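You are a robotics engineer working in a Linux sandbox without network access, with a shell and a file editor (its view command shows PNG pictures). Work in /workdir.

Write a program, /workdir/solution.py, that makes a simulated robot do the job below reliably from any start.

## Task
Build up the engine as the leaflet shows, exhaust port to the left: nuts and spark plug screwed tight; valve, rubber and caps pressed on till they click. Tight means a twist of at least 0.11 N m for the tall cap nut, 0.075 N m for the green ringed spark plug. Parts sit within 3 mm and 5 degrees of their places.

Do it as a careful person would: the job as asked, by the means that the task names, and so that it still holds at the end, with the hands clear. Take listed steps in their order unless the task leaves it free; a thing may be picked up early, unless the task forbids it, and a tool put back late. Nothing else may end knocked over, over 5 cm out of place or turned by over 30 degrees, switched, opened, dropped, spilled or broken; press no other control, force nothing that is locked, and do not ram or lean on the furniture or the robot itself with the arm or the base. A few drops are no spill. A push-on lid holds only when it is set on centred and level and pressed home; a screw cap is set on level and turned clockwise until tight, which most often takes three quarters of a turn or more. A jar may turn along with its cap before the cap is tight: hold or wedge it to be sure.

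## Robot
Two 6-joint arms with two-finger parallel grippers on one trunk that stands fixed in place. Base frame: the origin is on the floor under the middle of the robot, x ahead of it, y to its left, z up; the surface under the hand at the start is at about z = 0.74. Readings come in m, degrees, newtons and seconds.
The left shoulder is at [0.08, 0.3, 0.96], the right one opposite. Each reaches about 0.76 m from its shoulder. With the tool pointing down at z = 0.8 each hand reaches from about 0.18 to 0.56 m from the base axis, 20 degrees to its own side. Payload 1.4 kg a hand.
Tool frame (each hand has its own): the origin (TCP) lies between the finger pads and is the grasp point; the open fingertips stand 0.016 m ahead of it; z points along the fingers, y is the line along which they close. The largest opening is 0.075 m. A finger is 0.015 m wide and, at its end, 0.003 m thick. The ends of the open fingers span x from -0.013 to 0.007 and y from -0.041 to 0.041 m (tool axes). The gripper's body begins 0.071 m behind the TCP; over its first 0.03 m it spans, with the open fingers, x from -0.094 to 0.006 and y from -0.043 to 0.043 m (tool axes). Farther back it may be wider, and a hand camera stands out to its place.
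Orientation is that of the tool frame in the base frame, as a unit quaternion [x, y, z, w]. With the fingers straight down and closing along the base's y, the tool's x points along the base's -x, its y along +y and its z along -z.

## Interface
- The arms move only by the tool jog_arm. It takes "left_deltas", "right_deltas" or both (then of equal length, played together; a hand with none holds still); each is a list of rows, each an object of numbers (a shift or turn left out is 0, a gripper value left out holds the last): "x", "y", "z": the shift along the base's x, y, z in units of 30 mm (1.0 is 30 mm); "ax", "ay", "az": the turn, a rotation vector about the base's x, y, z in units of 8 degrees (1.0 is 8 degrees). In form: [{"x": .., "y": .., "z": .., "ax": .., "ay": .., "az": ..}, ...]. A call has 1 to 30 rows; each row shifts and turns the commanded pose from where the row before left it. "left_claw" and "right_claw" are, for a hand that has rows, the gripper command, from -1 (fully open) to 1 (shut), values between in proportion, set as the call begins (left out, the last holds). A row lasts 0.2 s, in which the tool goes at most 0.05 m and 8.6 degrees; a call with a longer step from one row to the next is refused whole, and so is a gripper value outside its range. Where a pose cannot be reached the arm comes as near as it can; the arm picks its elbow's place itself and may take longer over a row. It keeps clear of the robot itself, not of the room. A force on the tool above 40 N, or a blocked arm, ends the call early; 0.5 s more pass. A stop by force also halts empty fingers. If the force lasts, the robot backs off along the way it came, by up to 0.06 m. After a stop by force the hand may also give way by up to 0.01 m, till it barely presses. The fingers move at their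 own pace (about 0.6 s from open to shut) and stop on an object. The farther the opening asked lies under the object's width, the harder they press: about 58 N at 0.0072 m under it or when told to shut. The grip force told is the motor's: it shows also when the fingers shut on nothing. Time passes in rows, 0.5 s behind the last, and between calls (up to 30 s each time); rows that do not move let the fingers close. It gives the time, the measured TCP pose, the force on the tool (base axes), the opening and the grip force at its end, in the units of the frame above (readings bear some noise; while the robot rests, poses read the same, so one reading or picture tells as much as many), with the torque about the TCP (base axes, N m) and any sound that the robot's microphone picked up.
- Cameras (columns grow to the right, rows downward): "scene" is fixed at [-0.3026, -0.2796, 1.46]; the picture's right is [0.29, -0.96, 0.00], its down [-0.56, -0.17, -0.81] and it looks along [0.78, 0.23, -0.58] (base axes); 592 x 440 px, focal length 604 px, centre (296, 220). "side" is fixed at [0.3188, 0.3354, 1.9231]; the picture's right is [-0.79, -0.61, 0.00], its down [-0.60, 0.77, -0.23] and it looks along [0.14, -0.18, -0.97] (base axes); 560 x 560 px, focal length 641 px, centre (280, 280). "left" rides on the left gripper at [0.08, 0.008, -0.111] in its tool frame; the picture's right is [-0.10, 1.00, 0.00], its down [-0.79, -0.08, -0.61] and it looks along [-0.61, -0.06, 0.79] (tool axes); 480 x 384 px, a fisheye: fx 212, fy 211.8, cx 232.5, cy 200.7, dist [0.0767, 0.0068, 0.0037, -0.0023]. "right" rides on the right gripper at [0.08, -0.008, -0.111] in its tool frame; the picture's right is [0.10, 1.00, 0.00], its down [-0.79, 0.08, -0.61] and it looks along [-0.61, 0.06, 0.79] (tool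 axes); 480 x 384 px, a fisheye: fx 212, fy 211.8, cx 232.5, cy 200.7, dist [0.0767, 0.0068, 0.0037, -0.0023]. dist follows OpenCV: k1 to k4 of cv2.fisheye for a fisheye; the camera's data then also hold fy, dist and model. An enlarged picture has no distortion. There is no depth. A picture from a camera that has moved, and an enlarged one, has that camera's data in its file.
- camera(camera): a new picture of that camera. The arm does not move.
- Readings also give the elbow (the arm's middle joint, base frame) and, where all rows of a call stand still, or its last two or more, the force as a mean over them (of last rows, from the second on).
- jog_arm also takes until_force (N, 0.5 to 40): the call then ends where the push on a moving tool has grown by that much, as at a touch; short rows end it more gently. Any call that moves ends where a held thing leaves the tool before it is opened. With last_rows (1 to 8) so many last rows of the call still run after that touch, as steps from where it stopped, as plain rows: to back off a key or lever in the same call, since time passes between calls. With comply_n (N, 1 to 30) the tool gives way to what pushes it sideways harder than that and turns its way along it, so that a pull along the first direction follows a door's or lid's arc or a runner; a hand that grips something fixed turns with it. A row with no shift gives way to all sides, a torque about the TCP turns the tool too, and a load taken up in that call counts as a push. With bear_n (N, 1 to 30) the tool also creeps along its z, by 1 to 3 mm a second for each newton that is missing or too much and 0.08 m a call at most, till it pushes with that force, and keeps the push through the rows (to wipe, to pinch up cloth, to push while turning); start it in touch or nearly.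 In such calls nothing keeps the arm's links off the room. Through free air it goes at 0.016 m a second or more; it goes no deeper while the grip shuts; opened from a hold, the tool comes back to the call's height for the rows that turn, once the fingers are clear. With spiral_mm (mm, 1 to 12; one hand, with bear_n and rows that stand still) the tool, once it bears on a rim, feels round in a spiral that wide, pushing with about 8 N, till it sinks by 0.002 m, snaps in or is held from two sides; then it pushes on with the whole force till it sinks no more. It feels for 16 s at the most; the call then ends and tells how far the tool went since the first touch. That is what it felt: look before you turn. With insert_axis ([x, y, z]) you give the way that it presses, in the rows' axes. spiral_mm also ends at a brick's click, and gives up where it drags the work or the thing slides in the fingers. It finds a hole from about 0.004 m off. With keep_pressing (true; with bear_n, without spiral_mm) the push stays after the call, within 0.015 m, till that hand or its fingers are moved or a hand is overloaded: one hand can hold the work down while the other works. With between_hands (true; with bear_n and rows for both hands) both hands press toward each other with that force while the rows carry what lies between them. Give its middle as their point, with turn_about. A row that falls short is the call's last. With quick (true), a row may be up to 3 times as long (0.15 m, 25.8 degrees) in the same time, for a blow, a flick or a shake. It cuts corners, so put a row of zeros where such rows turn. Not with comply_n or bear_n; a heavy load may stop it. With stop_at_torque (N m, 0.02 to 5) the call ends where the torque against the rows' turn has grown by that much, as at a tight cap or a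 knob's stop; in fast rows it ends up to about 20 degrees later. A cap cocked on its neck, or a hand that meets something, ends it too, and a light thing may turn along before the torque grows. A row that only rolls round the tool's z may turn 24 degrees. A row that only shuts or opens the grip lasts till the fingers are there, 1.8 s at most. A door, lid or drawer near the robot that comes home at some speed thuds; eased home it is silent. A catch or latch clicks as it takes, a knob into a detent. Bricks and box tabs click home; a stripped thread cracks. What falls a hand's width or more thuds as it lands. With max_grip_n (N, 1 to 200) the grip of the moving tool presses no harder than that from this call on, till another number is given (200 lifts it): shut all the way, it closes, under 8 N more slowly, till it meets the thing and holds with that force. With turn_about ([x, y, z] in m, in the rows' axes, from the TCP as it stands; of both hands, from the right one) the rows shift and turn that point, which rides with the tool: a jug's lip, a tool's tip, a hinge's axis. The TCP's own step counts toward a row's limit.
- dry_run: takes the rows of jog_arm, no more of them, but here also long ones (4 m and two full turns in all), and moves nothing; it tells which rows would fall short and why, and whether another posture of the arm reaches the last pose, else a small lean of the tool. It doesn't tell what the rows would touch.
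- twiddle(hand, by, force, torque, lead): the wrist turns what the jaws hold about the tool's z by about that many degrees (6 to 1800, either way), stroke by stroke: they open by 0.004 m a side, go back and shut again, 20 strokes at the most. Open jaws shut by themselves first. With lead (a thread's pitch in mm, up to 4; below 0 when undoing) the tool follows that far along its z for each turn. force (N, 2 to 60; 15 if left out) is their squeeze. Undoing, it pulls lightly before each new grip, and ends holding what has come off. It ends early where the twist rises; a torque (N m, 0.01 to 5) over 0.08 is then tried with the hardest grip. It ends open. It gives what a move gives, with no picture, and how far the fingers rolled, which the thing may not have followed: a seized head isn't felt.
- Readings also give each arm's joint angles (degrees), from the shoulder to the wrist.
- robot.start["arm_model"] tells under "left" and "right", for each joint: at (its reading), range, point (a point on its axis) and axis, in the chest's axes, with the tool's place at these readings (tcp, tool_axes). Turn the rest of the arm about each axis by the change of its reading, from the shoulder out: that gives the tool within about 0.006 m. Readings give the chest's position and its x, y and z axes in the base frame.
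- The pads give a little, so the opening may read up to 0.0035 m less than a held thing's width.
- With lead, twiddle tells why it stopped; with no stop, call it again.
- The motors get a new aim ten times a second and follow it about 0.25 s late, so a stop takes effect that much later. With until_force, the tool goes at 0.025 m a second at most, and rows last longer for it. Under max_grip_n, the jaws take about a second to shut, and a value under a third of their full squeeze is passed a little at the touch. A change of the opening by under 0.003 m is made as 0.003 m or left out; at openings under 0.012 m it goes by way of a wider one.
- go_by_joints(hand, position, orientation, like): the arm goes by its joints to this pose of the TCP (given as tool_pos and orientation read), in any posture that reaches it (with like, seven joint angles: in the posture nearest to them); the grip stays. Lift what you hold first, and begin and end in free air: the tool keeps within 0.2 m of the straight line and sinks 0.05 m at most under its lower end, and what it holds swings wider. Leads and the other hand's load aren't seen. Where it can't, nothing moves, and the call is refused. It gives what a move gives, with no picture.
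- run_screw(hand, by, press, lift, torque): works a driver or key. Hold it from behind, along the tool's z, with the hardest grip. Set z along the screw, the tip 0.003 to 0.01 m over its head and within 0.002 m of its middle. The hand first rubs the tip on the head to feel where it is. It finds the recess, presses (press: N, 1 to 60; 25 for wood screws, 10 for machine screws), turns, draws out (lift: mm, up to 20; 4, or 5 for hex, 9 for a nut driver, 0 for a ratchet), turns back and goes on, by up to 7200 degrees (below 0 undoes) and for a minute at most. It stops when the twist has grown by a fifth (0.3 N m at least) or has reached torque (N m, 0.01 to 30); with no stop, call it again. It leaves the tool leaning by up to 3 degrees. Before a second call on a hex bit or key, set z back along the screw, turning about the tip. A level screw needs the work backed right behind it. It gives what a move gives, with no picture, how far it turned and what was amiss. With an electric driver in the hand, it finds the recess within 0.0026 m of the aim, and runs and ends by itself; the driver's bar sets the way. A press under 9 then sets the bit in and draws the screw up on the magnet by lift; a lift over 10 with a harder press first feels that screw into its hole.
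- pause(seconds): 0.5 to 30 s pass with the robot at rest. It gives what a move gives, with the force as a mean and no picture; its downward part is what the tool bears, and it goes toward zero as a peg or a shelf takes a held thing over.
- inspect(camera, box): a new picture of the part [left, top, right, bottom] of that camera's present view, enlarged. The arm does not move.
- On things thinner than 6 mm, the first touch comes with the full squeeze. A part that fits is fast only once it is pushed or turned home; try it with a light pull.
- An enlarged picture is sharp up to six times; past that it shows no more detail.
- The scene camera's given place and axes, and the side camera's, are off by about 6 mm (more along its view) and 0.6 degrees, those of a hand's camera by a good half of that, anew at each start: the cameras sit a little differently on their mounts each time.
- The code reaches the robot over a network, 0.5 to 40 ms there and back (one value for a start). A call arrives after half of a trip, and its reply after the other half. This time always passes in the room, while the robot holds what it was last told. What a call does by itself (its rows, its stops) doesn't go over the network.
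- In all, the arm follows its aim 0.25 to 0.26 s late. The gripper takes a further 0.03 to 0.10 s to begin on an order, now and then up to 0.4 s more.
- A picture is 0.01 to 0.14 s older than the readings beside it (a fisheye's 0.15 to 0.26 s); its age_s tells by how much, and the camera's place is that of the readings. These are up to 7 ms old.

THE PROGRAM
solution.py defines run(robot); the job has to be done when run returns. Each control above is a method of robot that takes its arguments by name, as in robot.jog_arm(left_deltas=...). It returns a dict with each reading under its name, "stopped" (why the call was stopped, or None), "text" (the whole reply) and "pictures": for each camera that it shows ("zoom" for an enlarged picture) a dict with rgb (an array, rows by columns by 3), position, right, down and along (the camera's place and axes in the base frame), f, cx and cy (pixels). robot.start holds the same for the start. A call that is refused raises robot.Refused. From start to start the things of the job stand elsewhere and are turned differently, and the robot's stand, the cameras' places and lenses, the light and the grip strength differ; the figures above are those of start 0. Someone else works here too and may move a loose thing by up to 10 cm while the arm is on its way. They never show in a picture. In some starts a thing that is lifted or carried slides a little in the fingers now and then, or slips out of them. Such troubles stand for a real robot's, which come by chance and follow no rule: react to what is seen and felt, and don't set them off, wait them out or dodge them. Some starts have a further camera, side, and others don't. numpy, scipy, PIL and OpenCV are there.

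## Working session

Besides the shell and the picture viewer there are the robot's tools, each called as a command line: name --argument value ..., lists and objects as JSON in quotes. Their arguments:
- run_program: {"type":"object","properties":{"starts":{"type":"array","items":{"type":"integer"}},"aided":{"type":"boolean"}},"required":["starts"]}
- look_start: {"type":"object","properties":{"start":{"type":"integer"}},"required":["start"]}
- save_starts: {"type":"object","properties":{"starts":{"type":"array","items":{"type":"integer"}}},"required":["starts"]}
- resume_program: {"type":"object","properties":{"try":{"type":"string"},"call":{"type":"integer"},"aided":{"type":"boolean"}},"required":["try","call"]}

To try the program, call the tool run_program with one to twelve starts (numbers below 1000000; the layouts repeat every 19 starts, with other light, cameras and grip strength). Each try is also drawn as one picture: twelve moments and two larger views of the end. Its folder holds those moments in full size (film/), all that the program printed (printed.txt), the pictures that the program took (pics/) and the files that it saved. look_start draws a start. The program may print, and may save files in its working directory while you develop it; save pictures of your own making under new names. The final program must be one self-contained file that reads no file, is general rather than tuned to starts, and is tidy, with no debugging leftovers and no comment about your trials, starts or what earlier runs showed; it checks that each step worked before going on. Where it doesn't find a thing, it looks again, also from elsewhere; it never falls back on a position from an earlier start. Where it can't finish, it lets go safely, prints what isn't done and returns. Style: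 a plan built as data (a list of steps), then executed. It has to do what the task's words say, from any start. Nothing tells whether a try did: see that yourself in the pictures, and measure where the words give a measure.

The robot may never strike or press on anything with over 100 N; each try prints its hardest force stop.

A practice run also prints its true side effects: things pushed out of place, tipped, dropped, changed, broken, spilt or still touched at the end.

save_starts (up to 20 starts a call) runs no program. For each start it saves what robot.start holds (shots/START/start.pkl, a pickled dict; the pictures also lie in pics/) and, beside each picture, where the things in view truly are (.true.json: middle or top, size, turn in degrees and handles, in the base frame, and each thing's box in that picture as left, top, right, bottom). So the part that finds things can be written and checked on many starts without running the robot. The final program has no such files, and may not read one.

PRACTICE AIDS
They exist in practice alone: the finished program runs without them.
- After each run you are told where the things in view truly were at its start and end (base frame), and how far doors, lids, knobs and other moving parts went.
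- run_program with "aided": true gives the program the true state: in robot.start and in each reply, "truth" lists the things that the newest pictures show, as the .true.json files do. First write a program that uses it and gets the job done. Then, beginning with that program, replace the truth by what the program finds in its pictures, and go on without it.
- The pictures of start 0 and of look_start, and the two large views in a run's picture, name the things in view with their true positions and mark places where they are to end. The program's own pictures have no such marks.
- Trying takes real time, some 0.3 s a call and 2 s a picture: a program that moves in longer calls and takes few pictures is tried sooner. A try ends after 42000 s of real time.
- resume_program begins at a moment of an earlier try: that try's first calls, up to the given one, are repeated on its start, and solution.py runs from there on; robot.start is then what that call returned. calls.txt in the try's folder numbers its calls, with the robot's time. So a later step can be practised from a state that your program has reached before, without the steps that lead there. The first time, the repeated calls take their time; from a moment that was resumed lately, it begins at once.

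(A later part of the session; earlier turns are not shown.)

```bash
cd /workdir; cat src/d_linkage.py src/e_arm.py
```

```text
# ---------------------------------------------------------------- an arm's joints

JOINTS = [0, 1, 3, 4, 5, 6]
DOWN = np.diag([-1.0, 1.0, -1.0])
MASSES = np.array([0, 1.47, 0.98, 0.47, 0.4, 0.9])
OFFSET, SAG, PLAY, BASE, MOUNT = (slice(k, k + 6) for k in range(0, 30, 6))
USUAL_ERRORS = np.r_[np.zeros(6), np.array([0, 0.04, 0.1, 0.25, 0.4, 0]) * DEG,
                     np.array([-0.16, -0.06, -0.05, -0.1, -0.15, -0.1]) * DEG, np.zeros(12)]
ERROR_SPREAD = np.r_[np.array([0.5, 0.6, 0.6, 2.5, 1.8, 2.5, 0.01, 0.05, 0.1, 0.25, 0.3, 0.1]) * DEG,
                     np.full(6, 0.1 * DEG), 8 * MM, 4 * MM, 2 * MM, 0.7 * DEG, 1.2 * DEG, 0.01 * DEG,
                     np.full(3, 0.4 * MM), np.full(3, 0.15 * DEG)]


def turns(axis, angles):
    """The matrices that turn about one of the three axes."""
    R = np.zeros(np.shape(angles) + (3, 3))
    i, j = (axis + 1) % 3, (axis + 2) % 3
    R[..., axis, axis] = 1
    R[..., i, i] = R[..., j, j] = np.cos(angles)
    R[..., j, i] = np.sin(angles)
    R[..., i, j] = -R[..., j, i]
    return R


class Linkage:
    """The geometry of one arm, and the errors of its joint readings as learnt from pictures."""

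    def __init__(self, start, side):
        model = start["arm_model"][side]
        rest = np.radians(model["at"])[JOINTS]
        points, axes = np.array(model["point"])[JOINTS], unit(np.array(model["axis"])[JOINTS])
        wrist = points[4] + axes[4] * np.dot(points[5] - points[4], axes[4])
        steps = np.diff(np.vstack([points[:4], wrist]), axis=0)
        self.bars = (steps[:, 2] + 1j * (steps @ np.cross(axes[1], Z))) * np.exp(-1j * np.r_[0, np.cumsum(rest[1:4])])
        self.foot = points[0] + start["chest position"]
        self.tip = np.array(model["tool_axes"]) @ (model["tcp"] - wrist)
        self.limits = np.radians(model["range"])[JOINTS]
        self.limits[0] = -100 * DEG, 100 * DEG
        self.errors, self.spread = USUAL_ERRORS.copy(), np.diag(ERROR_SPREAD ** 2)
        own = self.solve(pose(np.add(model["tcp"], start["chest position"]), np.array(model["tool_axes"]).T))[0]
        self.signs = np.sign(np.sum(self.links(own)[1] * axes, 1))
        self.zeros = np.round((own - self.signs * rest) / math.pi) * math.pi

    def angles(self, told, position):
        """The joint angles from their rounded readings, refined by the tool's position."""
        q = self.zeros + self.signs * np.radians(told)[JOINTS]
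        points, axes, T = self.links(q)
        J = np.cross(axes, T[:3, 3] - points).T
        return q + J.T @ np.linalg.solve(J @ J.T + 0.1 ** 2 * np.eye(3), position - T[:3, 3])

    def links(self, angles):
        """For joint angles (one set or many): a point on each axis, the axes, and the tool's pose."""
        pitch = np.cumsum(angles[..., 1:4], -1)
        flat = self.bars[0] + np.cumsum(self.bars[1:] * np.exp(1j * pitch), -1)
        flat = np.concatenate([0 * flat[..., :1], 0 * flat[..., :1] + self.bars[0], flat, flat[..., -1:]], -1)
        plane = turns(2, angles[..., 0])
        points = self.foot + flat.imag[..., None] * plane[..., None, :, 0] + flat.real[..., None] * Z
        fork = plane @ turns(1, pitch[..., 2] - math.pi)
        T = np.zeros(angles.shape[:-1] + (4, 4))
        T[..., :3, :3] = fork @ turns(0, math.pi / 2 - angles[..., 4]) @ DOWN @ turns(2, angles[..., 5])
        T[..., :3, 3], T[..., 3, 3] = points[..., 5, :] + T[..., :3, :3] @ self.tip, 1
        across = plane[..., 1]
        return points, np.stack([plane[..., 2], across, across, across, -fork[..., 0], T[..., :3, 2]], -2), T

    def solve(self, T):
        """The joint angles for tool poses, and by what angle they keep clear of their limits."""
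        wrist = T[..., :3, 3] - T[..., :3, :3] @ self.tip - self.foot
        swivel = np.arctan2(wrist[..., 1], wrist[..., 0])
        R = turns(2, -swivel) @ T[..., :3, :3]
        pitch = np.arctan2(-R[..., 0, 2], -R[..., 2, 2]) + math.pi
        rest = wrist[..., 2] + 1j * np.hypot(wrist[..., 0], wrist[..., 1]) - self.bars[0]
        rest = rest - self.bars[3] * np.exp(1j * pitch)
        upper, fore = np.abs(self.bars[1:3])
        cosine = (np.abs(rest) ** 2 - upper ** 2 - fore ** 2) / (2 * upper * fore)
        bend = np.arccos(np.clip(cosine, -1, 1))
        elbow = bend - np.angle(self.bars[2] / self.bars[1])
        shoulder = np.angle(rest / (self.bars[1] + self.bars[2] * np.exp(1j * elbow)))
        angles = np.stack([swivel, shoulder, elbow, wrap(pitch - shoulder - elbow),
                           np.arccos(np.clip(R[..., 1, 2], -1, 1)), np.arctan2(R[..., 1, 0], R[..., 1, 1])], -1)
        room = np.minimum(angles - self.limits[:, 0], self.limits[:, 1] - angles).min(-1)
        spare = upper + fore - np.abs(rest)
        return angles, np.minimum(room, (spare - 4.5 * MM) * DEG / (1.3 * MM))

    def weight(self, angles):
        """The torque of the arm's weight about each joint."""
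        points, axes, T = self.links(angles)
        ends = np.concatenate([points[..., 1:, :], (T @ [-0.04, 0, -0.04, 1])[..., None, :3]], -2)
        outer = np.cumsum(MASSES[::-1])[::-1, None]
        moments = np.cumsum((MASSES[:, None] * (points + ends) / 2)[..., ::-1, :], -2)[..., ::-1, :] - outer * points
        return 9.8 * (axes[..., 1] * moments[..., 0] - axes[..., 0] * moments[..., 1])

    def base(self):
        return shifted(about(self.foot, rot(self.errors[BASE][3:])), self.errors[BASE][:3])

    def slip(self, q, slack=0.0):
        """True joint angles less their readings; slack (-1 to 1) is where each motor stands within its play."""
        return self.errors[OFFSET] + self.errors[SAG] * self.weight(q) + self.errors[PLAY] * slack

    def true(self, q, slack=0.0):
        """The links where they truly are at the given readings."""
        points, axes, T = self.links(q + self.slip(q, slack))
        base = self.base()
        return apply(base, points), axes @ base[:3, :3].T, base @ T

    def readings(self, T):
        """The readings at which the tool truly has these poses, and the room left to the limits."""
        angles, room = self.solve(inv(self.base()) @ T)
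        q = angles - self.slip(angles - self.errors[OFFSET])
        return q, np.minimum(room, np.minimum(q - self.limits[:, 0], self.limits[:, 1] - q).min(-1))

    def jacobian(self, q, point=None):
        points, axes, T = self.true(q)
        return np.c_[np.cross(axes, (T[:3, 3] if point is None else point) - points), axes].T

    def influence(self, q, slack):
        """The tool's true pose, and how each error nudges it."""
        T = self.true(q, slack)[2]
        back = np.kron(np.eye(2), T[:3, :3].T)
        J = back @ self.jacobian(q)
        base = np.eye(6)
        base[:3, 3:] = np.cross(np.eye(3), T[:3, 3] - self.foot).T
        return T, np.hstack([J, J * self.weight(q), J * slack, back @ base, np.eye(6)])


def calibrate(sightings, engine, engine_free):
    """Fit the arms' errors, and the engine's place, to hand poses that were seen relative to the engine."""
    linkages = list(dict.fromkeys(s[0] for s in sightings))
    size = len(ERROR_SPREAD)
    sigma = np.r_[np.array([0.05, 0.05, 0.2]) * (1 if engine_free else 1e-7), np.tile(ERROR_SPREAD, len(linkages))]
    roughness = np.diag(np.r_[np.full(3, 0.5 * MM), np.full(3, 0.1 * DEG)] ** 2)
    for round_number in range(4):
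        total = np.diag(sigma ** -2.0)
        push = total @ np.concatenate([np.zeros(3)] + [USUAL_ERRORS - k.errors for k in linkages])
        for linkage, q, slack, seen, spread in sightings:
            T, influence = linkage.influence(q, slack)
            J = np.zeros((6, len(sigma)))
            first = 3 + size * linkages.index(linkage)
            J[:, first:first + size] = influence
            J[:3, :3] = -T[:3, :3].T @ np.c_[X, Y, np.cross(Z, T[:3, 3] - engine.T[:3, 3])]
            J[3:, 2] = -T[2, :3]
            error = between(nudge(T, linkage.errors[MOUNT]), engine.T @ seen)
            weight = np.linalg.inv(spread + roughness)
            if round_number:
                weight /= 1 + error @ weight @ error / 30
            total += J.T @ weight @ J
            push += J.T @ weight @ error
        spread = np.linalg.inv(total * np.outer(sigma, sigma)) * np.outer(sigma, sigma)
        step = spread @ push
        engine.T = pose(engine.T[:3, 3] + [step[0], step[1], 0], rot(Z * step[2]) @ engine.T[:3, :3])
        for k, linkage in enumerate(linkages):
            own = slice(3 + size * k, 3 + size * (k + 1))
            linkage.errors, linkage.spread = linkage.errors + step[own], spread[own, own]


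# ---------------------------------------------------------------- the room and the arms

class Body(Frame):
    """A thing with a shape and a pose."""

    def __init__(self, name, shape, T, parent=None, halo=-0.25 * MM):
        super().__init__(T, parent, shape)
        self.name, self.halo = name, halo

    def centre(self):
        return apply(self.world(), self.shape.middle)


def trunk_shape():
    s = Shape(10)
    s.box((-250, -431, 785), (150, 431, 850), "black")
    for side in (1, -1):
        s.lathe([(54, 850), (54, 1015)], "black", at(60, side * 300))
    s.box((-160, -50, 895), (-30, 50, 1500), "black")
    return s.finish()


class Room:
    """Everything that stands on or by the bench."""

    def __init__(self):
        self.trunk = Body("trunk", trunk_shape(), np.eye(4))
        self.bodies = []
        self.engine = None
        self.walls = np.zeros((0, 4))

    def clearance(self, balls, skip=(), table=True):
        """The least gap between the balls (rows of x, y, z and radius) and the things."""
        balls = balls.reshape(-1, 4)
        least = (balls[:, 2] - balls[:, 3]).min() - TABLE if table else 1.0
        for wall in self.walls:
            least = min(least, (balls[:, :3] @ wall[:3] + wall[3] - balls[:, 3]).min())
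        low, high = (balls[:, :3] - balls[:, 3:]).min(0), (balls[:, :3] + balls[:, 3:]).max(0)
        for body in self.bodies:
            centre = body.centre()
            if body not in skip and norm(centre - np.clip(centre, low, high)) < body.shape.radius + 0.04:
                least = min(least, body.shape.gap(apply(inv(body.world()), balls[:, :3]), balls[:, 3]))
        return least

    def touching(self, balls, skip):
        """For each set of balls: whether any of them is inside a thing."""
        hit = np.zeros(len(balls), bool)
        for body in self.bodies + [self.trunk]:
            near = np.linalg.norm(balls[:, 0, :3] - body.centre(), axis=1) < body.shape.radius + 0.22
            for chunk in np.array_split(np.flatnonzero(near & ~hit & (body not in skip)), len(balls) // 300 + 1):
                points, radii = apply(inv(body.world()), balls[chunk, :, :3]), balls[chunk, :, 3]
                inside = np.linalg.norm(points - np.clip(points, body.shape.low, body.shape.high), axis=2) <= radii
                inside[inside] = body.shape.distance(points[inside]) < radii[inside]
                hit[chunk] = inside.any(1)
        return hit

    def floor(self, points):
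        """The height of what there is to rest on under each point."""
        heights = np.full(points.shape[:-1], TABLE)
        for body in self.bodies:
            if body.shape.floors:
                local = apply(inv(body.world()), points)
                for x, y, wide, deep, top in body.shape.floors:
                    heights[(np.abs(local[..., 0] - x) < wide) & (np.abs(local[..., 1] - y) < deep)] = TABLE + top
        return heights

    def dropped(self, shape, T):
        """A pose, lowered or raised till the shape rests on something."""
        points = apply(T, shape.skin[:, :3])
        return shifted(T, Z * (self.floor(points) - points[:, 2]).max())


def carried(poses, balls):
    """Balls given in a frame, at each of its poses."""
    points = balls[:, :3] @ np.swapaxes(poses[..., :3, :3], -1, -2) + poses[..., None, :3, 3]
    return np.concatenate([points, np.broadcast_to(balls[:, 3:], points.shape[:-1] + (1,))], -1)


def hand_balls(opening):
    """Balls that cover the hand; those far from the fingertips are padded, since their place is less sure."""
    finger = FINGER_BALLS + [0, opening / 2, 0, 0]
    balls = np.vstack([finger, finger * [1, -1, 1, 1], PALM_BALLS])
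    balls[:, 3] += 0.03 * np.maximum(np.linalg.norm(balls[:, :3] * [1, 0, 1], axis=1) - 0.02, 0)
    return balls


def stance(yaw, pitch, roll=0.0):
    """Tool orientations that lean from straight down towards a heading, then roll about the fingers."""
    return turns(2, yaw) @ turns(1, -pitch) @ DOWN @ turns(2, roll)


def poses_of(positions, matrices):
    T = np.zeros(np.broadcast_shapes(np.shape(positions)[:-1], np.shape(matrices)[:-2]) + (4, 4))
    T[..., :3, :3], T[..., :3, 3], T[..., 3, 3] = matrices, positions, 1
    return T


FOLDED = np.radians([-5, -52, 130, 58, 90, 0])
ROOM_TO_LIMITS = 4 * DEG
MOST_OPEN = 0.075
JOINT_COST = np.array([1.5, 1.0, 1.0, 0.6, 0.6, 0.4])
UNLOADED = np.array([True, False, False, False, True, True])
JITTER = np.array([0.08, 0.13, 0.17, 0.2, 0.2, 0.3]) * DEG
TUG = np.array([1.7, 1.15, 1.15, 1.15, 1.15, 1.15])
STIFFNESS = np.array([80.0, 80.0, 80.0, 10.0, 10.0, 10.0])


class Arm:
    """One arm with its hand and camera. Poses are the true ones, as far as they are known."""

    def __init__(self, robot, side, room):
        self.robot, self.side, self.room = robot, side, room
        self.linkage = Linkage(robot.start, side)
        self.lens = robot.start["pictures"][side]
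        self.other = self.load = self.command = None
        self.gripped = 0.0
        self.fix, self.fixed_at = np.eye(4), FOLDED
        self.q, self.slack = FOLDED, np.zeros(6)
        self.adrift, self.clicks, self.bench = True, 0, None
        self.boost, self.tugged = TUG, np.zeros(6)
        self.droop, self.drag, self.lessons = np.radians([0, -0.3, 0, 0, 0, 0]), np.zeros(6), np.zeros(6)
        self.read(robot.start)
        axes = rot(rotvec(np.c_[self.lens["right"], self.lens["down"], self.lens["along"]]))
        self.mount = inv(self.told) @ pose(self.lens["position"], axes)

    # ---- readings

    def read(self, reply):
        self.reply = reply
        self.told = pose(reply[self.side + "_tool_pos"], Rotation.from_quat(reply[self.side + "_orientation"]).as_matrix())
        before, self.q = self.q, self.linkage.angles(reply[self.side + "_joint angles"], self.told[:3, 3])
        self.opening = float(reply[self.side + "_opening"])
        if self.command is None:
            self.command = self.q
        self.aim = self.command - self.burden(self.q)
        lead = self.aim - self.q
        loose = np.where(np.abs(lead) > 0.15 * DEG, np.sign(lead), self.slack + (self.q - before) / (0.16 * DEG))
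        self.slack = np.clip(np.where(UNLOADED, loose, lead / self.friction(self.q)), -1, 1)
        self.hand = Frame(self.correction(self.q) @ self.modelled())
        self.fingers = [Body("finger", shape, pose((0, side * self.opening / 2, 0)), self.hand, 0.6 * MM)
                        for side, shape in FINGERS.items()]
< truncated lines 296-386 >
...teps[:, 3:], axis=1).max() / turn_by)
            path.append(np.linspace(a, b, int(count) + 2)[1:])
        return np.vstack(path)

    def detours(self, start, goal):
        yield []
        for lift in (8, 16, 28):
            up = np.array([0, -lift, 0, lift / 2, 0, 0]) * DEG
            yield [(start + goal) / 2 + up]
            yield [start + up]
            yield [goal + up]
            yield [start + up, goal + up]
        yield [np.r_[q[0], FOLDED[1:]] for q in (start, goal)]
        chance = np.random.default_rng(0)
        for spread in np.linspace(0.1, 0.5, 60):
            up = np.array([0, -spread, 0, 0, 0, 0])
            yield [q + up + chance.normal(0, spread / 2, 6) for q in (start, goal)]

    def route(self, goal):
        """Corners in joint space of a free way to a posture."""
        ends = [min(self.free(q[None]), 0.02) - 0.003 for q in (self.q, goal)]
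        limits = self.linkage.limits + [ROOM_TO_LIMITS, -ROOM_TO_LIMITS]
        for detour in self.detours(self.q, goal):
            corners = [self.q] + [np.clip(q, np.maximum(limits[:, 0], [-2, -2, 0.5, -2, 0, -3]), limits[:, 1])
                                  for q in detour] + [goal]
            path = self.divided(corners, 0.02, 8 * DEG)
            if (self.free(path[:3]) > min(ends) and self.free(path[-3:]) > min(ends)
                    and (len(path) < 7 or self.free(path[3:-3]) > max(min(ends), 0.012))):
                return corners
        raise Trouble(f"the {self.side} arm finds no free way")

    # ---- moving

    def play(self, aims, **options):
        """Command these postures, one a row. Tells why the arm stopped early, if it did."""
        rows, last, aims = [], self.linkage.links(self.command)[2], np.asarray(aims)
        for T in self.linkage.links(aims + self.burden(aims))[2]:
            step = gap(last, T)
            count = int(max(norm(step[:3]) / 0.049, norm(step[3:]) / (8.5 * DEG))) + 1
            values = np.r_[step[:3] / 0.03, step[3:] / (8 * DEG)] / count
            for k in range(count):
                rows.append((dict(zip(("x", "y", "z", "ax", "ay", "az"), values.tolist())),
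                             pose(last[:3, 3] + step[:3] * (k + 1) / count,
                                  rot(step[3:] * (k + 1) / count) @ last[:3, :3])))
            last = T
        for first in range(0, len(rows), 30):
            part = rows[first:first + 30]
            try:
                reply = self.robot.jog_arm(**{self.side + "_deltas": [row for row, _ in part]}, **options)
            except self.robot.Refused as refusal:
                return str(refusal)
            self.clicks += any(sound in reply["text"].partition("heard")[2] for sound in ("snap", "click"))
            trouble = reply["stopped"] or ("out of reach" if "out of reach" in reply["text"] else None)
            self.command = None if trouble else self.linkage.solve(part[-1][1])[0]
            self.adrift |= bool(options)
            self.read(reply)
            self.other.read(reply)
            if trouble:
                self.adrift = self.other.adrift = True
                return trouble
        return None

    def follow(self, path, rest=2, push=0.0, free=False, wait=0, **options):
        """Go along postures, with the command ahead of each joint by its friction and by a push."""
        path, self.tugged = np.vstack([self.q, path]), np.zeros(6)
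        leads, lead = [], np.clip((self.aim - self.q) / self.friction(self.q), -1, 1)
        for k in range(1, len(path)):
            ahead = path[min(k + 2, len(path) - 1)] - path[k - 1]
            moving = np.minimum(np.abs(ahead) / (0.12 * DEG), 1) ** 2
            lead = moving * np.sign(ahead) + (1 - moving) * lead * 0.5
            leads.append(lead)
        aims = path[1:] + np.array(leads) * (self.friction(path[1:]) - self.linkage.errors[PLAY]) + push
        eased = [path[-1]] if self.load is not None and self.load.kind.weight else []
        trouble = self.play(np.vstack([self.q] * wait + [aims] + [aims[-1]] * rest + eased), **options)
        record('follow', self, path)
        if trouble:
            raise Trouble(f"the {self.side} arm was stopped: {trouble}")
        if free and rest > 1 and not eased:
            way = np.sign(path[-1] - path[-2]) * (np.abs(path[-1] - path[-2]) > 0.2 * DEG)
            self.lessons += np.abs(way)
            change = np.abs(way) * np.clip(self.q - path[-1], -DEG, DEG) * np.maximum(1 / (self.lessons + 6), 0.04)
            self.droop, self.drag = self.droop - change, np.maximum(self.drag - change * way, -0.25 * DEG)

    def travel(self, goal, rest=2):
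        """Go through open space to a posture."""
        self.anchor()
        speed = 0.04 if self.load is None else 0.032
        self.follow(self.divided(self.route(goal), speed, 8 * DEG)[1:], rest, free=True)
        if np.abs(self.q - goal).max() > 6 * DEG:
            raise Trouble(f"the {self.side} arm did not get through")

    def anchor(self):
        """Set the command anew: the rows only add to it, and it strays at a stop or while the hand touches things."""
        if not self.adrift:
            return
        T = self.linkage.links(self.command)[2]
        try:
            reply = self.robot.go_by_joints(hand=self.side, position=T[:3, 3].tolist(),
                                            orientation=Rotation.from_matrix(T[:3, :3]).as_quat().tolist(),
                                            like=list(self.reply[self.side + "_joint angles"]))
        except self.robot.Refused:
            return
        self.adrift = False
        self.read(reply)
        self.other.read(reply)

    def park(self):
        if np.abs(self.q - FOLDED).max() > 6 * DEG:
            self.travel(FOLDED, rest=0)

    def lift(self, shift, step=0.008, rest=2):
        """Go straight by a shift, or as much of it as the arm reaches. Tells whether it moved."""
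        for share in (1, 0.7, 0.4):
            goal = shifted(self.hand.T, share * shift)
            if self.postures(goal)[1] > -DEG:
                self.glide(goal, step, rest)
                return True
        return False

    def retreat(self):
        """Lift the hand and its load till they are clear of things."""
        for _ in range(7):
            way = exit_way(self.hand.T) if self.load is None else Z
            if self.free(self.q[None]) > 0.006 or not self.lift(0.025 * way, rest=1):
                return

    def glide(self, goal, step=0.012, rest=2, free=False):
        """Go straight to a pose."""
        way = gap(self.hand.T, goal)
        count = int(max(norm(way[:3]) / step, norm(way[3:]) / (500 * step * DEG))) + 1
        path, room = self.postures(np.array([blend(self.hand.T, goal, (k + 1) / count) for k in range(count)]))
        if room.min() < -3 * DEG:
            raise Trouble(f"the {self.side} arm cannot reach")
        self.follow(path, rest, free=free)

    def sinking(self, point):
        """The way in which a point of the hand goes down when the shoulder alone turns."""
        return unit(self.linkage.jacobian(self.q, point)[:3, 1])

    def nudge_by(self, error, point, weights):
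        """Make up for a small shift and turn of a point of the hand, by a short tug on the fewest joints."""
        J, error, options = weights @ self.linkage.jacobian(self.q, point), weights @ error, []
        for chosen in itertools.product((0, 1), repeat=6):
            step = np.linalg.solve((J * chosen).T @ (J * chosen) + 1e-4 * np.eye(6), (J * chosen).T @ error)
            options.append((norm(error - J @ step) ** 2 + norm(J * chosen * JITTER) ** 2, step))
        step = min(options[1:], key=lambda option: option[0])[1]
        way, start, play = np.sign(step), self.q, self.linkage.errors[PLAY]
        link = start + play * self.slack
        end, friction = link + step - play * way, self.friction(start) * way
        boost = np.where(way * self.tugged > 0, self.boost, TUG)
        tug, hold = (np.where(step, end + friction * share, self.aim) for share in (boost, 0.55))
        self.play([tug, tug, hold])
        share = (self.q + play * self.slack - link) / np.where(step, step, np.nan)
        trace('   step', self.side, step / DEG, 'share', share, 'boost', boost, 'friction', friction / DEG)
        boost = np.clip(boost + 0.12 * (share < 0.35) + 0.08 * (share < 0.1) - 0.16 * (share > 1.5), TUG - 0.3, TUG + 1.2)
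        self.boost, self.tugged = np.where(step, boost, self.boost), np.where(step, way, self.tugged)

    def settle(self, goal, tolerance=1.2 * MM, tries=4):
        """Bring the fingertips close to where a pose puts them."""
        weights = np.diag([1, 1, 1, 0.02, 0.02, 0.02])
        for _ in range(tries):
            error = gap(self.hand.T, goal)
            trace('settle', weights @ error * 1000)
            if norm(weights @ error) < tolerance:
                break
            self.nudge_by(error, self.hand.T[:3, 3], weights)

    def sink(self, point, depth):
        """Lower a point of the hand by turning the shoulder alone, which keeps it from straying sideways."""
        rate = -self.linkage.jacobian(self.q, point)[2, 1]
        end, lead = self.q[1] + depth / rate, self.friction(self.q)[1] * 1.1
        aims = np.tile(self.q + (self.aim - self.q) * 0.5, (6, 1))
        for _ in range(2 + bool(np.any(self.heft(self.q)))):
            aims[:, 1] = np.interp(range(6), (0, 4), (self.q[1], end)) + lead
            self.play(aims)
            trace('  sink', depth * 1000, 'short', (end - self.q[1]) * rate * 1000)
            if (end - self.q[1]) * rate < 2.5 * MM:
                break
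            lead += min(end - self.q[1], 0.6 * DEG)
        self.adrift = True

    def leaning(self, force, point):
        """The lead of the command with which a point of the hand pushes with a force."""
        torque = self.linkage.jacobian(self.q, point)[:3].T @ force
        return torque / STIFFNESS

    def shake(self, point, radius, twist, force):
        """Stir a point of the hand round in small circles, and twist it to and fro, while it pushes down."""
        shares = np.abs(np.sin(np.linspace(0, math.pi, 22)[1:])) ** 0.5
        circles = [shifted(about(point, rot(Z * twist * share * math.sin(k * 0.6))) @ self.hand.T,
                           radius * share * compass(k * math.pi / 4)) for k, share in enumerate(shares)]
        push = np.outer(np.maximum.accumulate(shares), self.leaning(-force * Z, point))
        self.follow(self.postures(np.array(circles))[0], rest=1, push=push)
        trace('  shake', force, G6(circles[-1], self.hand.T))
        self.play([self.q])

    def press(self, point, force):
        """Push a point of the hand down with a force, and ease off again."""
        self.anchor()
        start, lead = self.q, self.leaning(-force * Z, point)
        way = gap(*self.linkage.links(np.array([start, start + lead]))[2])
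        shares = np.linspace(0, 1, min(int(max(norm(way[:3]) / 0.03, norm(way[3:]) / (6 * DEG))) + 2, 14))
        self.play(start + np.r_[shares[1:], 1, 1, shares[-2::-1]][:, None] * lead)
        self.adrift = True

    def claw(self, opening, force=200):
        """The order to open or shut the fingers; they press with this force at the most."""
        return {self.side + "_claw": float(np.clip(1 - 2 * opening / MOST_OPEN, -1, 1)), "max_grip_n": force}

    def has_lost(self):
        return self.load is not None and self.opening < 0.4 * self.gripped

    def check_load(self):
        if self.has_lost():
            raise Trouble(f"the {self.load.name} has slipped out of the fingers")

    def jaws(self, opening, force=200, rows=1):
        return self.play([self.aim] * rows, **self.claw(opening, force))

    # ---- seeing

    def box_round(self, centre, half):
        """The box of the fisheye picture whose enlargement covers a square, given as slopes off the axis."""
        lens = self.lens
        matrix = np.array([[lens["f"], 0, lens["cx"]], [0, lens.get("fy", lens["f"]), lens["cy"]], [0, 0, 1.0]])
        dist, size = np.array(lens["dist"], float), lens["rgb"].shape[1::-1]
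        corners = np.array([[-1, -1], [1, -1], [1, 1], [-1, 1.0]])
        pixels = cv2.fisheye.distortPoints((centre + half * corners)[None], matrix, dist)[0]
        box = np.array([max(pixels[0, 0], pixels[3, 0]), max(pixels[0, 1], pixels[1, 1]),
                        min(pixels[1, 0], pixels[2, 0]), min(pixels[2, 1], pixels[3, 1])])
        box[:2] = np.clip(box[:2], 0, np.array(size) - 20.0)
        box[2:] = np.clip(box[2:], box[:2] + 20, size)
        return box.tolist()

    def picture(self, point, radius):
        """An enlarged picture of the ball round a point."""
        local = apply(inv(self.hand.T @ self.mount), point)
        depth = max(local[2], 0.03)
        half = min(max(radius * norm(local) / depth ** 2, 0.17), 1.1)
        reply = self.robot.inspect(camera=self.side, box=self.box_round(np.clip(local[:2] / depth, -1.3, 1.3), half))
        view = View(reply["pictures"]["zoom"], Frame(self.mount, self.hand))
        view.arm, view.covers = self, self.fingers + [self.palm]
        view.limbs = np.vstack([self.limb_balls(self.q)[:11], self.other.outline(self.other.q)])
        return view

    def cover(self):
        """The arm as another camera sees it."""
        return self.fingers + [self.palm, Body("camera", CAMERA, np.eye(4), self.hand, 2 * MM)]

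    def viewpoints(self, point, far, rise, want=None):
        """Postures from which the camera sees a point past the fingers, the most convenient first."""
        outward = heading(point - self.linkage.foot)
        yaw, pitch, roll, distance = (a.ravel() for a in np.meshgrid(
            outward + np.arange(-180, 180, 15) * DEG, np.arange(90 - rise[1], 91 - rise[0], 8) * DEG,
            np.array([-70, -35, 0, 35, 70]) * DEG, np.linspace(*far, 4)))
        R = stance(yaw, pitch, roll)
        eyes = point - R[:, :, 2] * distance[:, None]
        R = R @ turns(1, np.array(11 * DEG))
        q, room = self.linkage.readings(poses_of(eyes - R @ self.mount[:3, 3], R))
        cost = np.linalg.norm((q - self.q) * JOINT_COST, axis=1) + 8 * (distance - far[0])
        if want is not None:
            cost += want(eyes)
        order = [k for k in np.argsort(cost) if room[k] > 2 * ROOM_TO_LIMITS]
        return q[order], eyes[order]

    def face(self, point, far=(0.2, 0.32), rise=(35, 90), want=None, sees=None, avoid=None):
        """Take the camera to where it sees a point. Tells whether there is such a place."""
        ways = 0
        for q, eye in zip(*self.viewpoints(point, far, rise, want)):
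            if avoid is not None and self.apart(q, avoid) < 0.008:
                continue
            if (sees is None or sees(eye)) and self.free(q[None]) > 0.025:
                try:
                    self.travel(q, rest=3)
                    return True
                except Trouble:
                    ways += 1
                    if ways > 2:
                        break
        return False
```

```bash
cd /workdir; sed -n 136,236p src/e_arm.py
```

```text
        lead = self.aim - self.q
        loose = np.where(np.abs(lead) > 0.15 * DEG, np.sign(lead), self.slack + (self.q - before) / (0.16 * DEG))
        self.slack = np.clip(np.where(UNLOADED, loose, lead / self.friction(self.q)), -1, 1)
        self.hand = Frame(self.correction(self.q) @ self.modelled())
        self.fingers = [Body("finger", shape, pose((0, side * self.opening / 2, 0)), self.hand, 0.6 * MM)
                        for side, shape in FINGERS.items()]
        self.palm = Body("palm", PALM, np.eye(4), self.hand, 3 * MM)
        if self.load is not None:
            self.load.parent = self.hand

    def modelled(self):
        return self.linkage.true(self.q, self.slack)[2]

    def correction(self, q):
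        """What the last sighting of the engine added to the model; it fades away from that posture."""
        share = math.exp(-(norm(q - self.fixed_at) / 0.6) ** 2)
        anchor = self.linkage.links(self.fixed_at)[2]
        return blend(anchor, self.fix @ anchor, share) @ inv(anchor)

    def learn(self):
        """Keep what a fit has found of the hand's pose."""
        self.fix, self.fixed_at = self.hand.T @ inv(self.modelled()), self.q

    def postures(self, T):
        """The readings that give these poses of the hand, and the room left to the joints' limits."""
        middle = self.linkage.readings(T.reshape(-1, 4, 4)[-1])[0]
        return self.linkage.readings(inv(self.correction(middle)) @ T)

    def heft(self, q):
        """The torque with which each joint carries the load."""
        if self.load is None:
            return 0.0
        points, axes, T = self.linkage.links(q)
        centre = (T @ np.r_[apply(self.load.T, self.load.shape.middle), 1])[..., None, :3]
        return self.load.kind.weight * np.cross(axes, centre - points)[..., 2]

    def friction(self, q):
        """How far the command must be ahead of each joint to keep it moving."""
        degrees = np.array([0.48, 0.35, 0.6, 1.0, 0.95, 0.74]) + np.abs(self.linkage.weight(q)) * [0, 0.12, 0.08, 0.25, 0, 0]
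        return (degrees + np.abs(self.heft(q)) * np.array([0, 0.18, 0.13, 0.7, 0.7, 0.7])) * DEG + self.drag

    def burden(self, q):
        """How far the command must be ahead of each joint to carry the arm and its load."""
        return self.droop + self.heft(q) / STIFFNESS

    # ---- keeping clear

    def limb_balls(self, q):
        points, axes, _ = self.linkage.true(q)
        back = unit(points[..., 2, :] - points[..., 3, :])
        knee = points[..., 2, :] + 0.055 * np.cross(axes[..., 2, :], back)
        spans = [(points[..., 1, :], points[..., 2, :], 5, 0.05), (knee, points[..., 3, :], 6, 0.045),
                 (points[..., 4, :], points[..., 4, :] - 0.06 * axes[..., 4, :], 3, 0.04)]
        return np.stack([np.concatenate([a + (b - a) * share, np.full(a.shape[:-1] + (1,), radius)], -1)
                         for a, b, count, radius in spans for share in np.linspace(0, 1, count)], -2)

    def outline(self, q):
        """A few coarse balls for the whole arm."""
        hand = np.array([(-0.04, 0, -0.15, 0.04), (-0.07, 0, -0.07, 0.06), (-0.02, 0, -0.07, 0.06),
                         (-0.01, 0, -0.015, 0.045), (0.04, 0, -0.122, 0.025), (0.088, 0, -0.122, 0.025)])
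        if self.load is not None:
            hand = np.vstack([hand, np.r_[apply(self.load.T, self.load.shape.middle), self.load.shape.radius]])
        return np.concatenate([self.limb_balls(q), carried(self.linkage.true(q)[2], hand)], -2)

    def apart(self, q, other_q):
        """The least gap between the arms, beyond that which the robot keeps by itself."""
        a, b = self.outline(q).reshape(-1, 1, 4), self.other.outline(other_q).reshape(1, -1, 4)
        return float((np.linalg.norm(a[..., :3] - b[..., :3], axis=2) - a[..., 3] - b[..., 3]).min()) - 0.022

    def clearance(self, q, opening=None, skip=(), table=True):
        """The least gap between the empty arm, in any of these postures, and the room or the trunk."""
        balls, limbs = hand_balls(self.opening if opening is None else opening), self.limb_balls(q)
        hand, told = carried(self.linkage.true(q)[2], balls), carried(self.linkage.links(q)[2], balls[:-6])
        outer = np.concatenate([part for one in (hand, told) for part in (one[..., ::4, :], one[..., -len(PALM_BALLS):, :])]
                               + [limbs[..., 6:, :] + [0, 0, 0, 0.01]], -2).reshape(-1, 4)
        least = min(self.room.trunk.shape.gap(outer[:, :3], outer[:, 3]) - 0.008,
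                    self.room.clearance(limbs[..., 3:, :], skip) - 0.006)
        return least if least < 0 else min(least, self.room.clearance(hand, skip, table))

    def free(self, path):
        """The least gap on a way through open space, the load and the other arm included."""
        skip = [self.load]
        least = min(self.apart(path, self.other.q), self.clearance(path, skip=skip))
        if self.load is not None and least > 0:
            load = carried(self.linkage.true(path)[2] @ self.load.T, self.load.shape.skin)
            outer = load.reshape(-1, 4)
            least = min(least, self.room.clearance(load, skip), self.room.trunk.shape.gap(outer[:, :3], outer[:, 3]))
        return least

    def divided(self, corners, shift, turn_by):
        """Postures along straight lines in joint space, close enough for the tool to move in such steps."""
        path = [corners[0][None]]
        for a, b in zip(corners, corners[1:]):
            T = self.linkage.links(np.linspace(a, b, 9))[2]
            steps = np.array([gap(P, Q) for P, Q in zip(T, T[1:])])
            count = 8 * max(np.linalg.norm(steps[:, :3], axis=1).max() / shift,
                            np.linalg.norm(steps[:, 3:], axis=1).max() / turn_by)
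            path.append(np.linspace(a, b, int(count) + 2)[1:])
        return np.vstack(path)

    def detours(self, start, goal):
```

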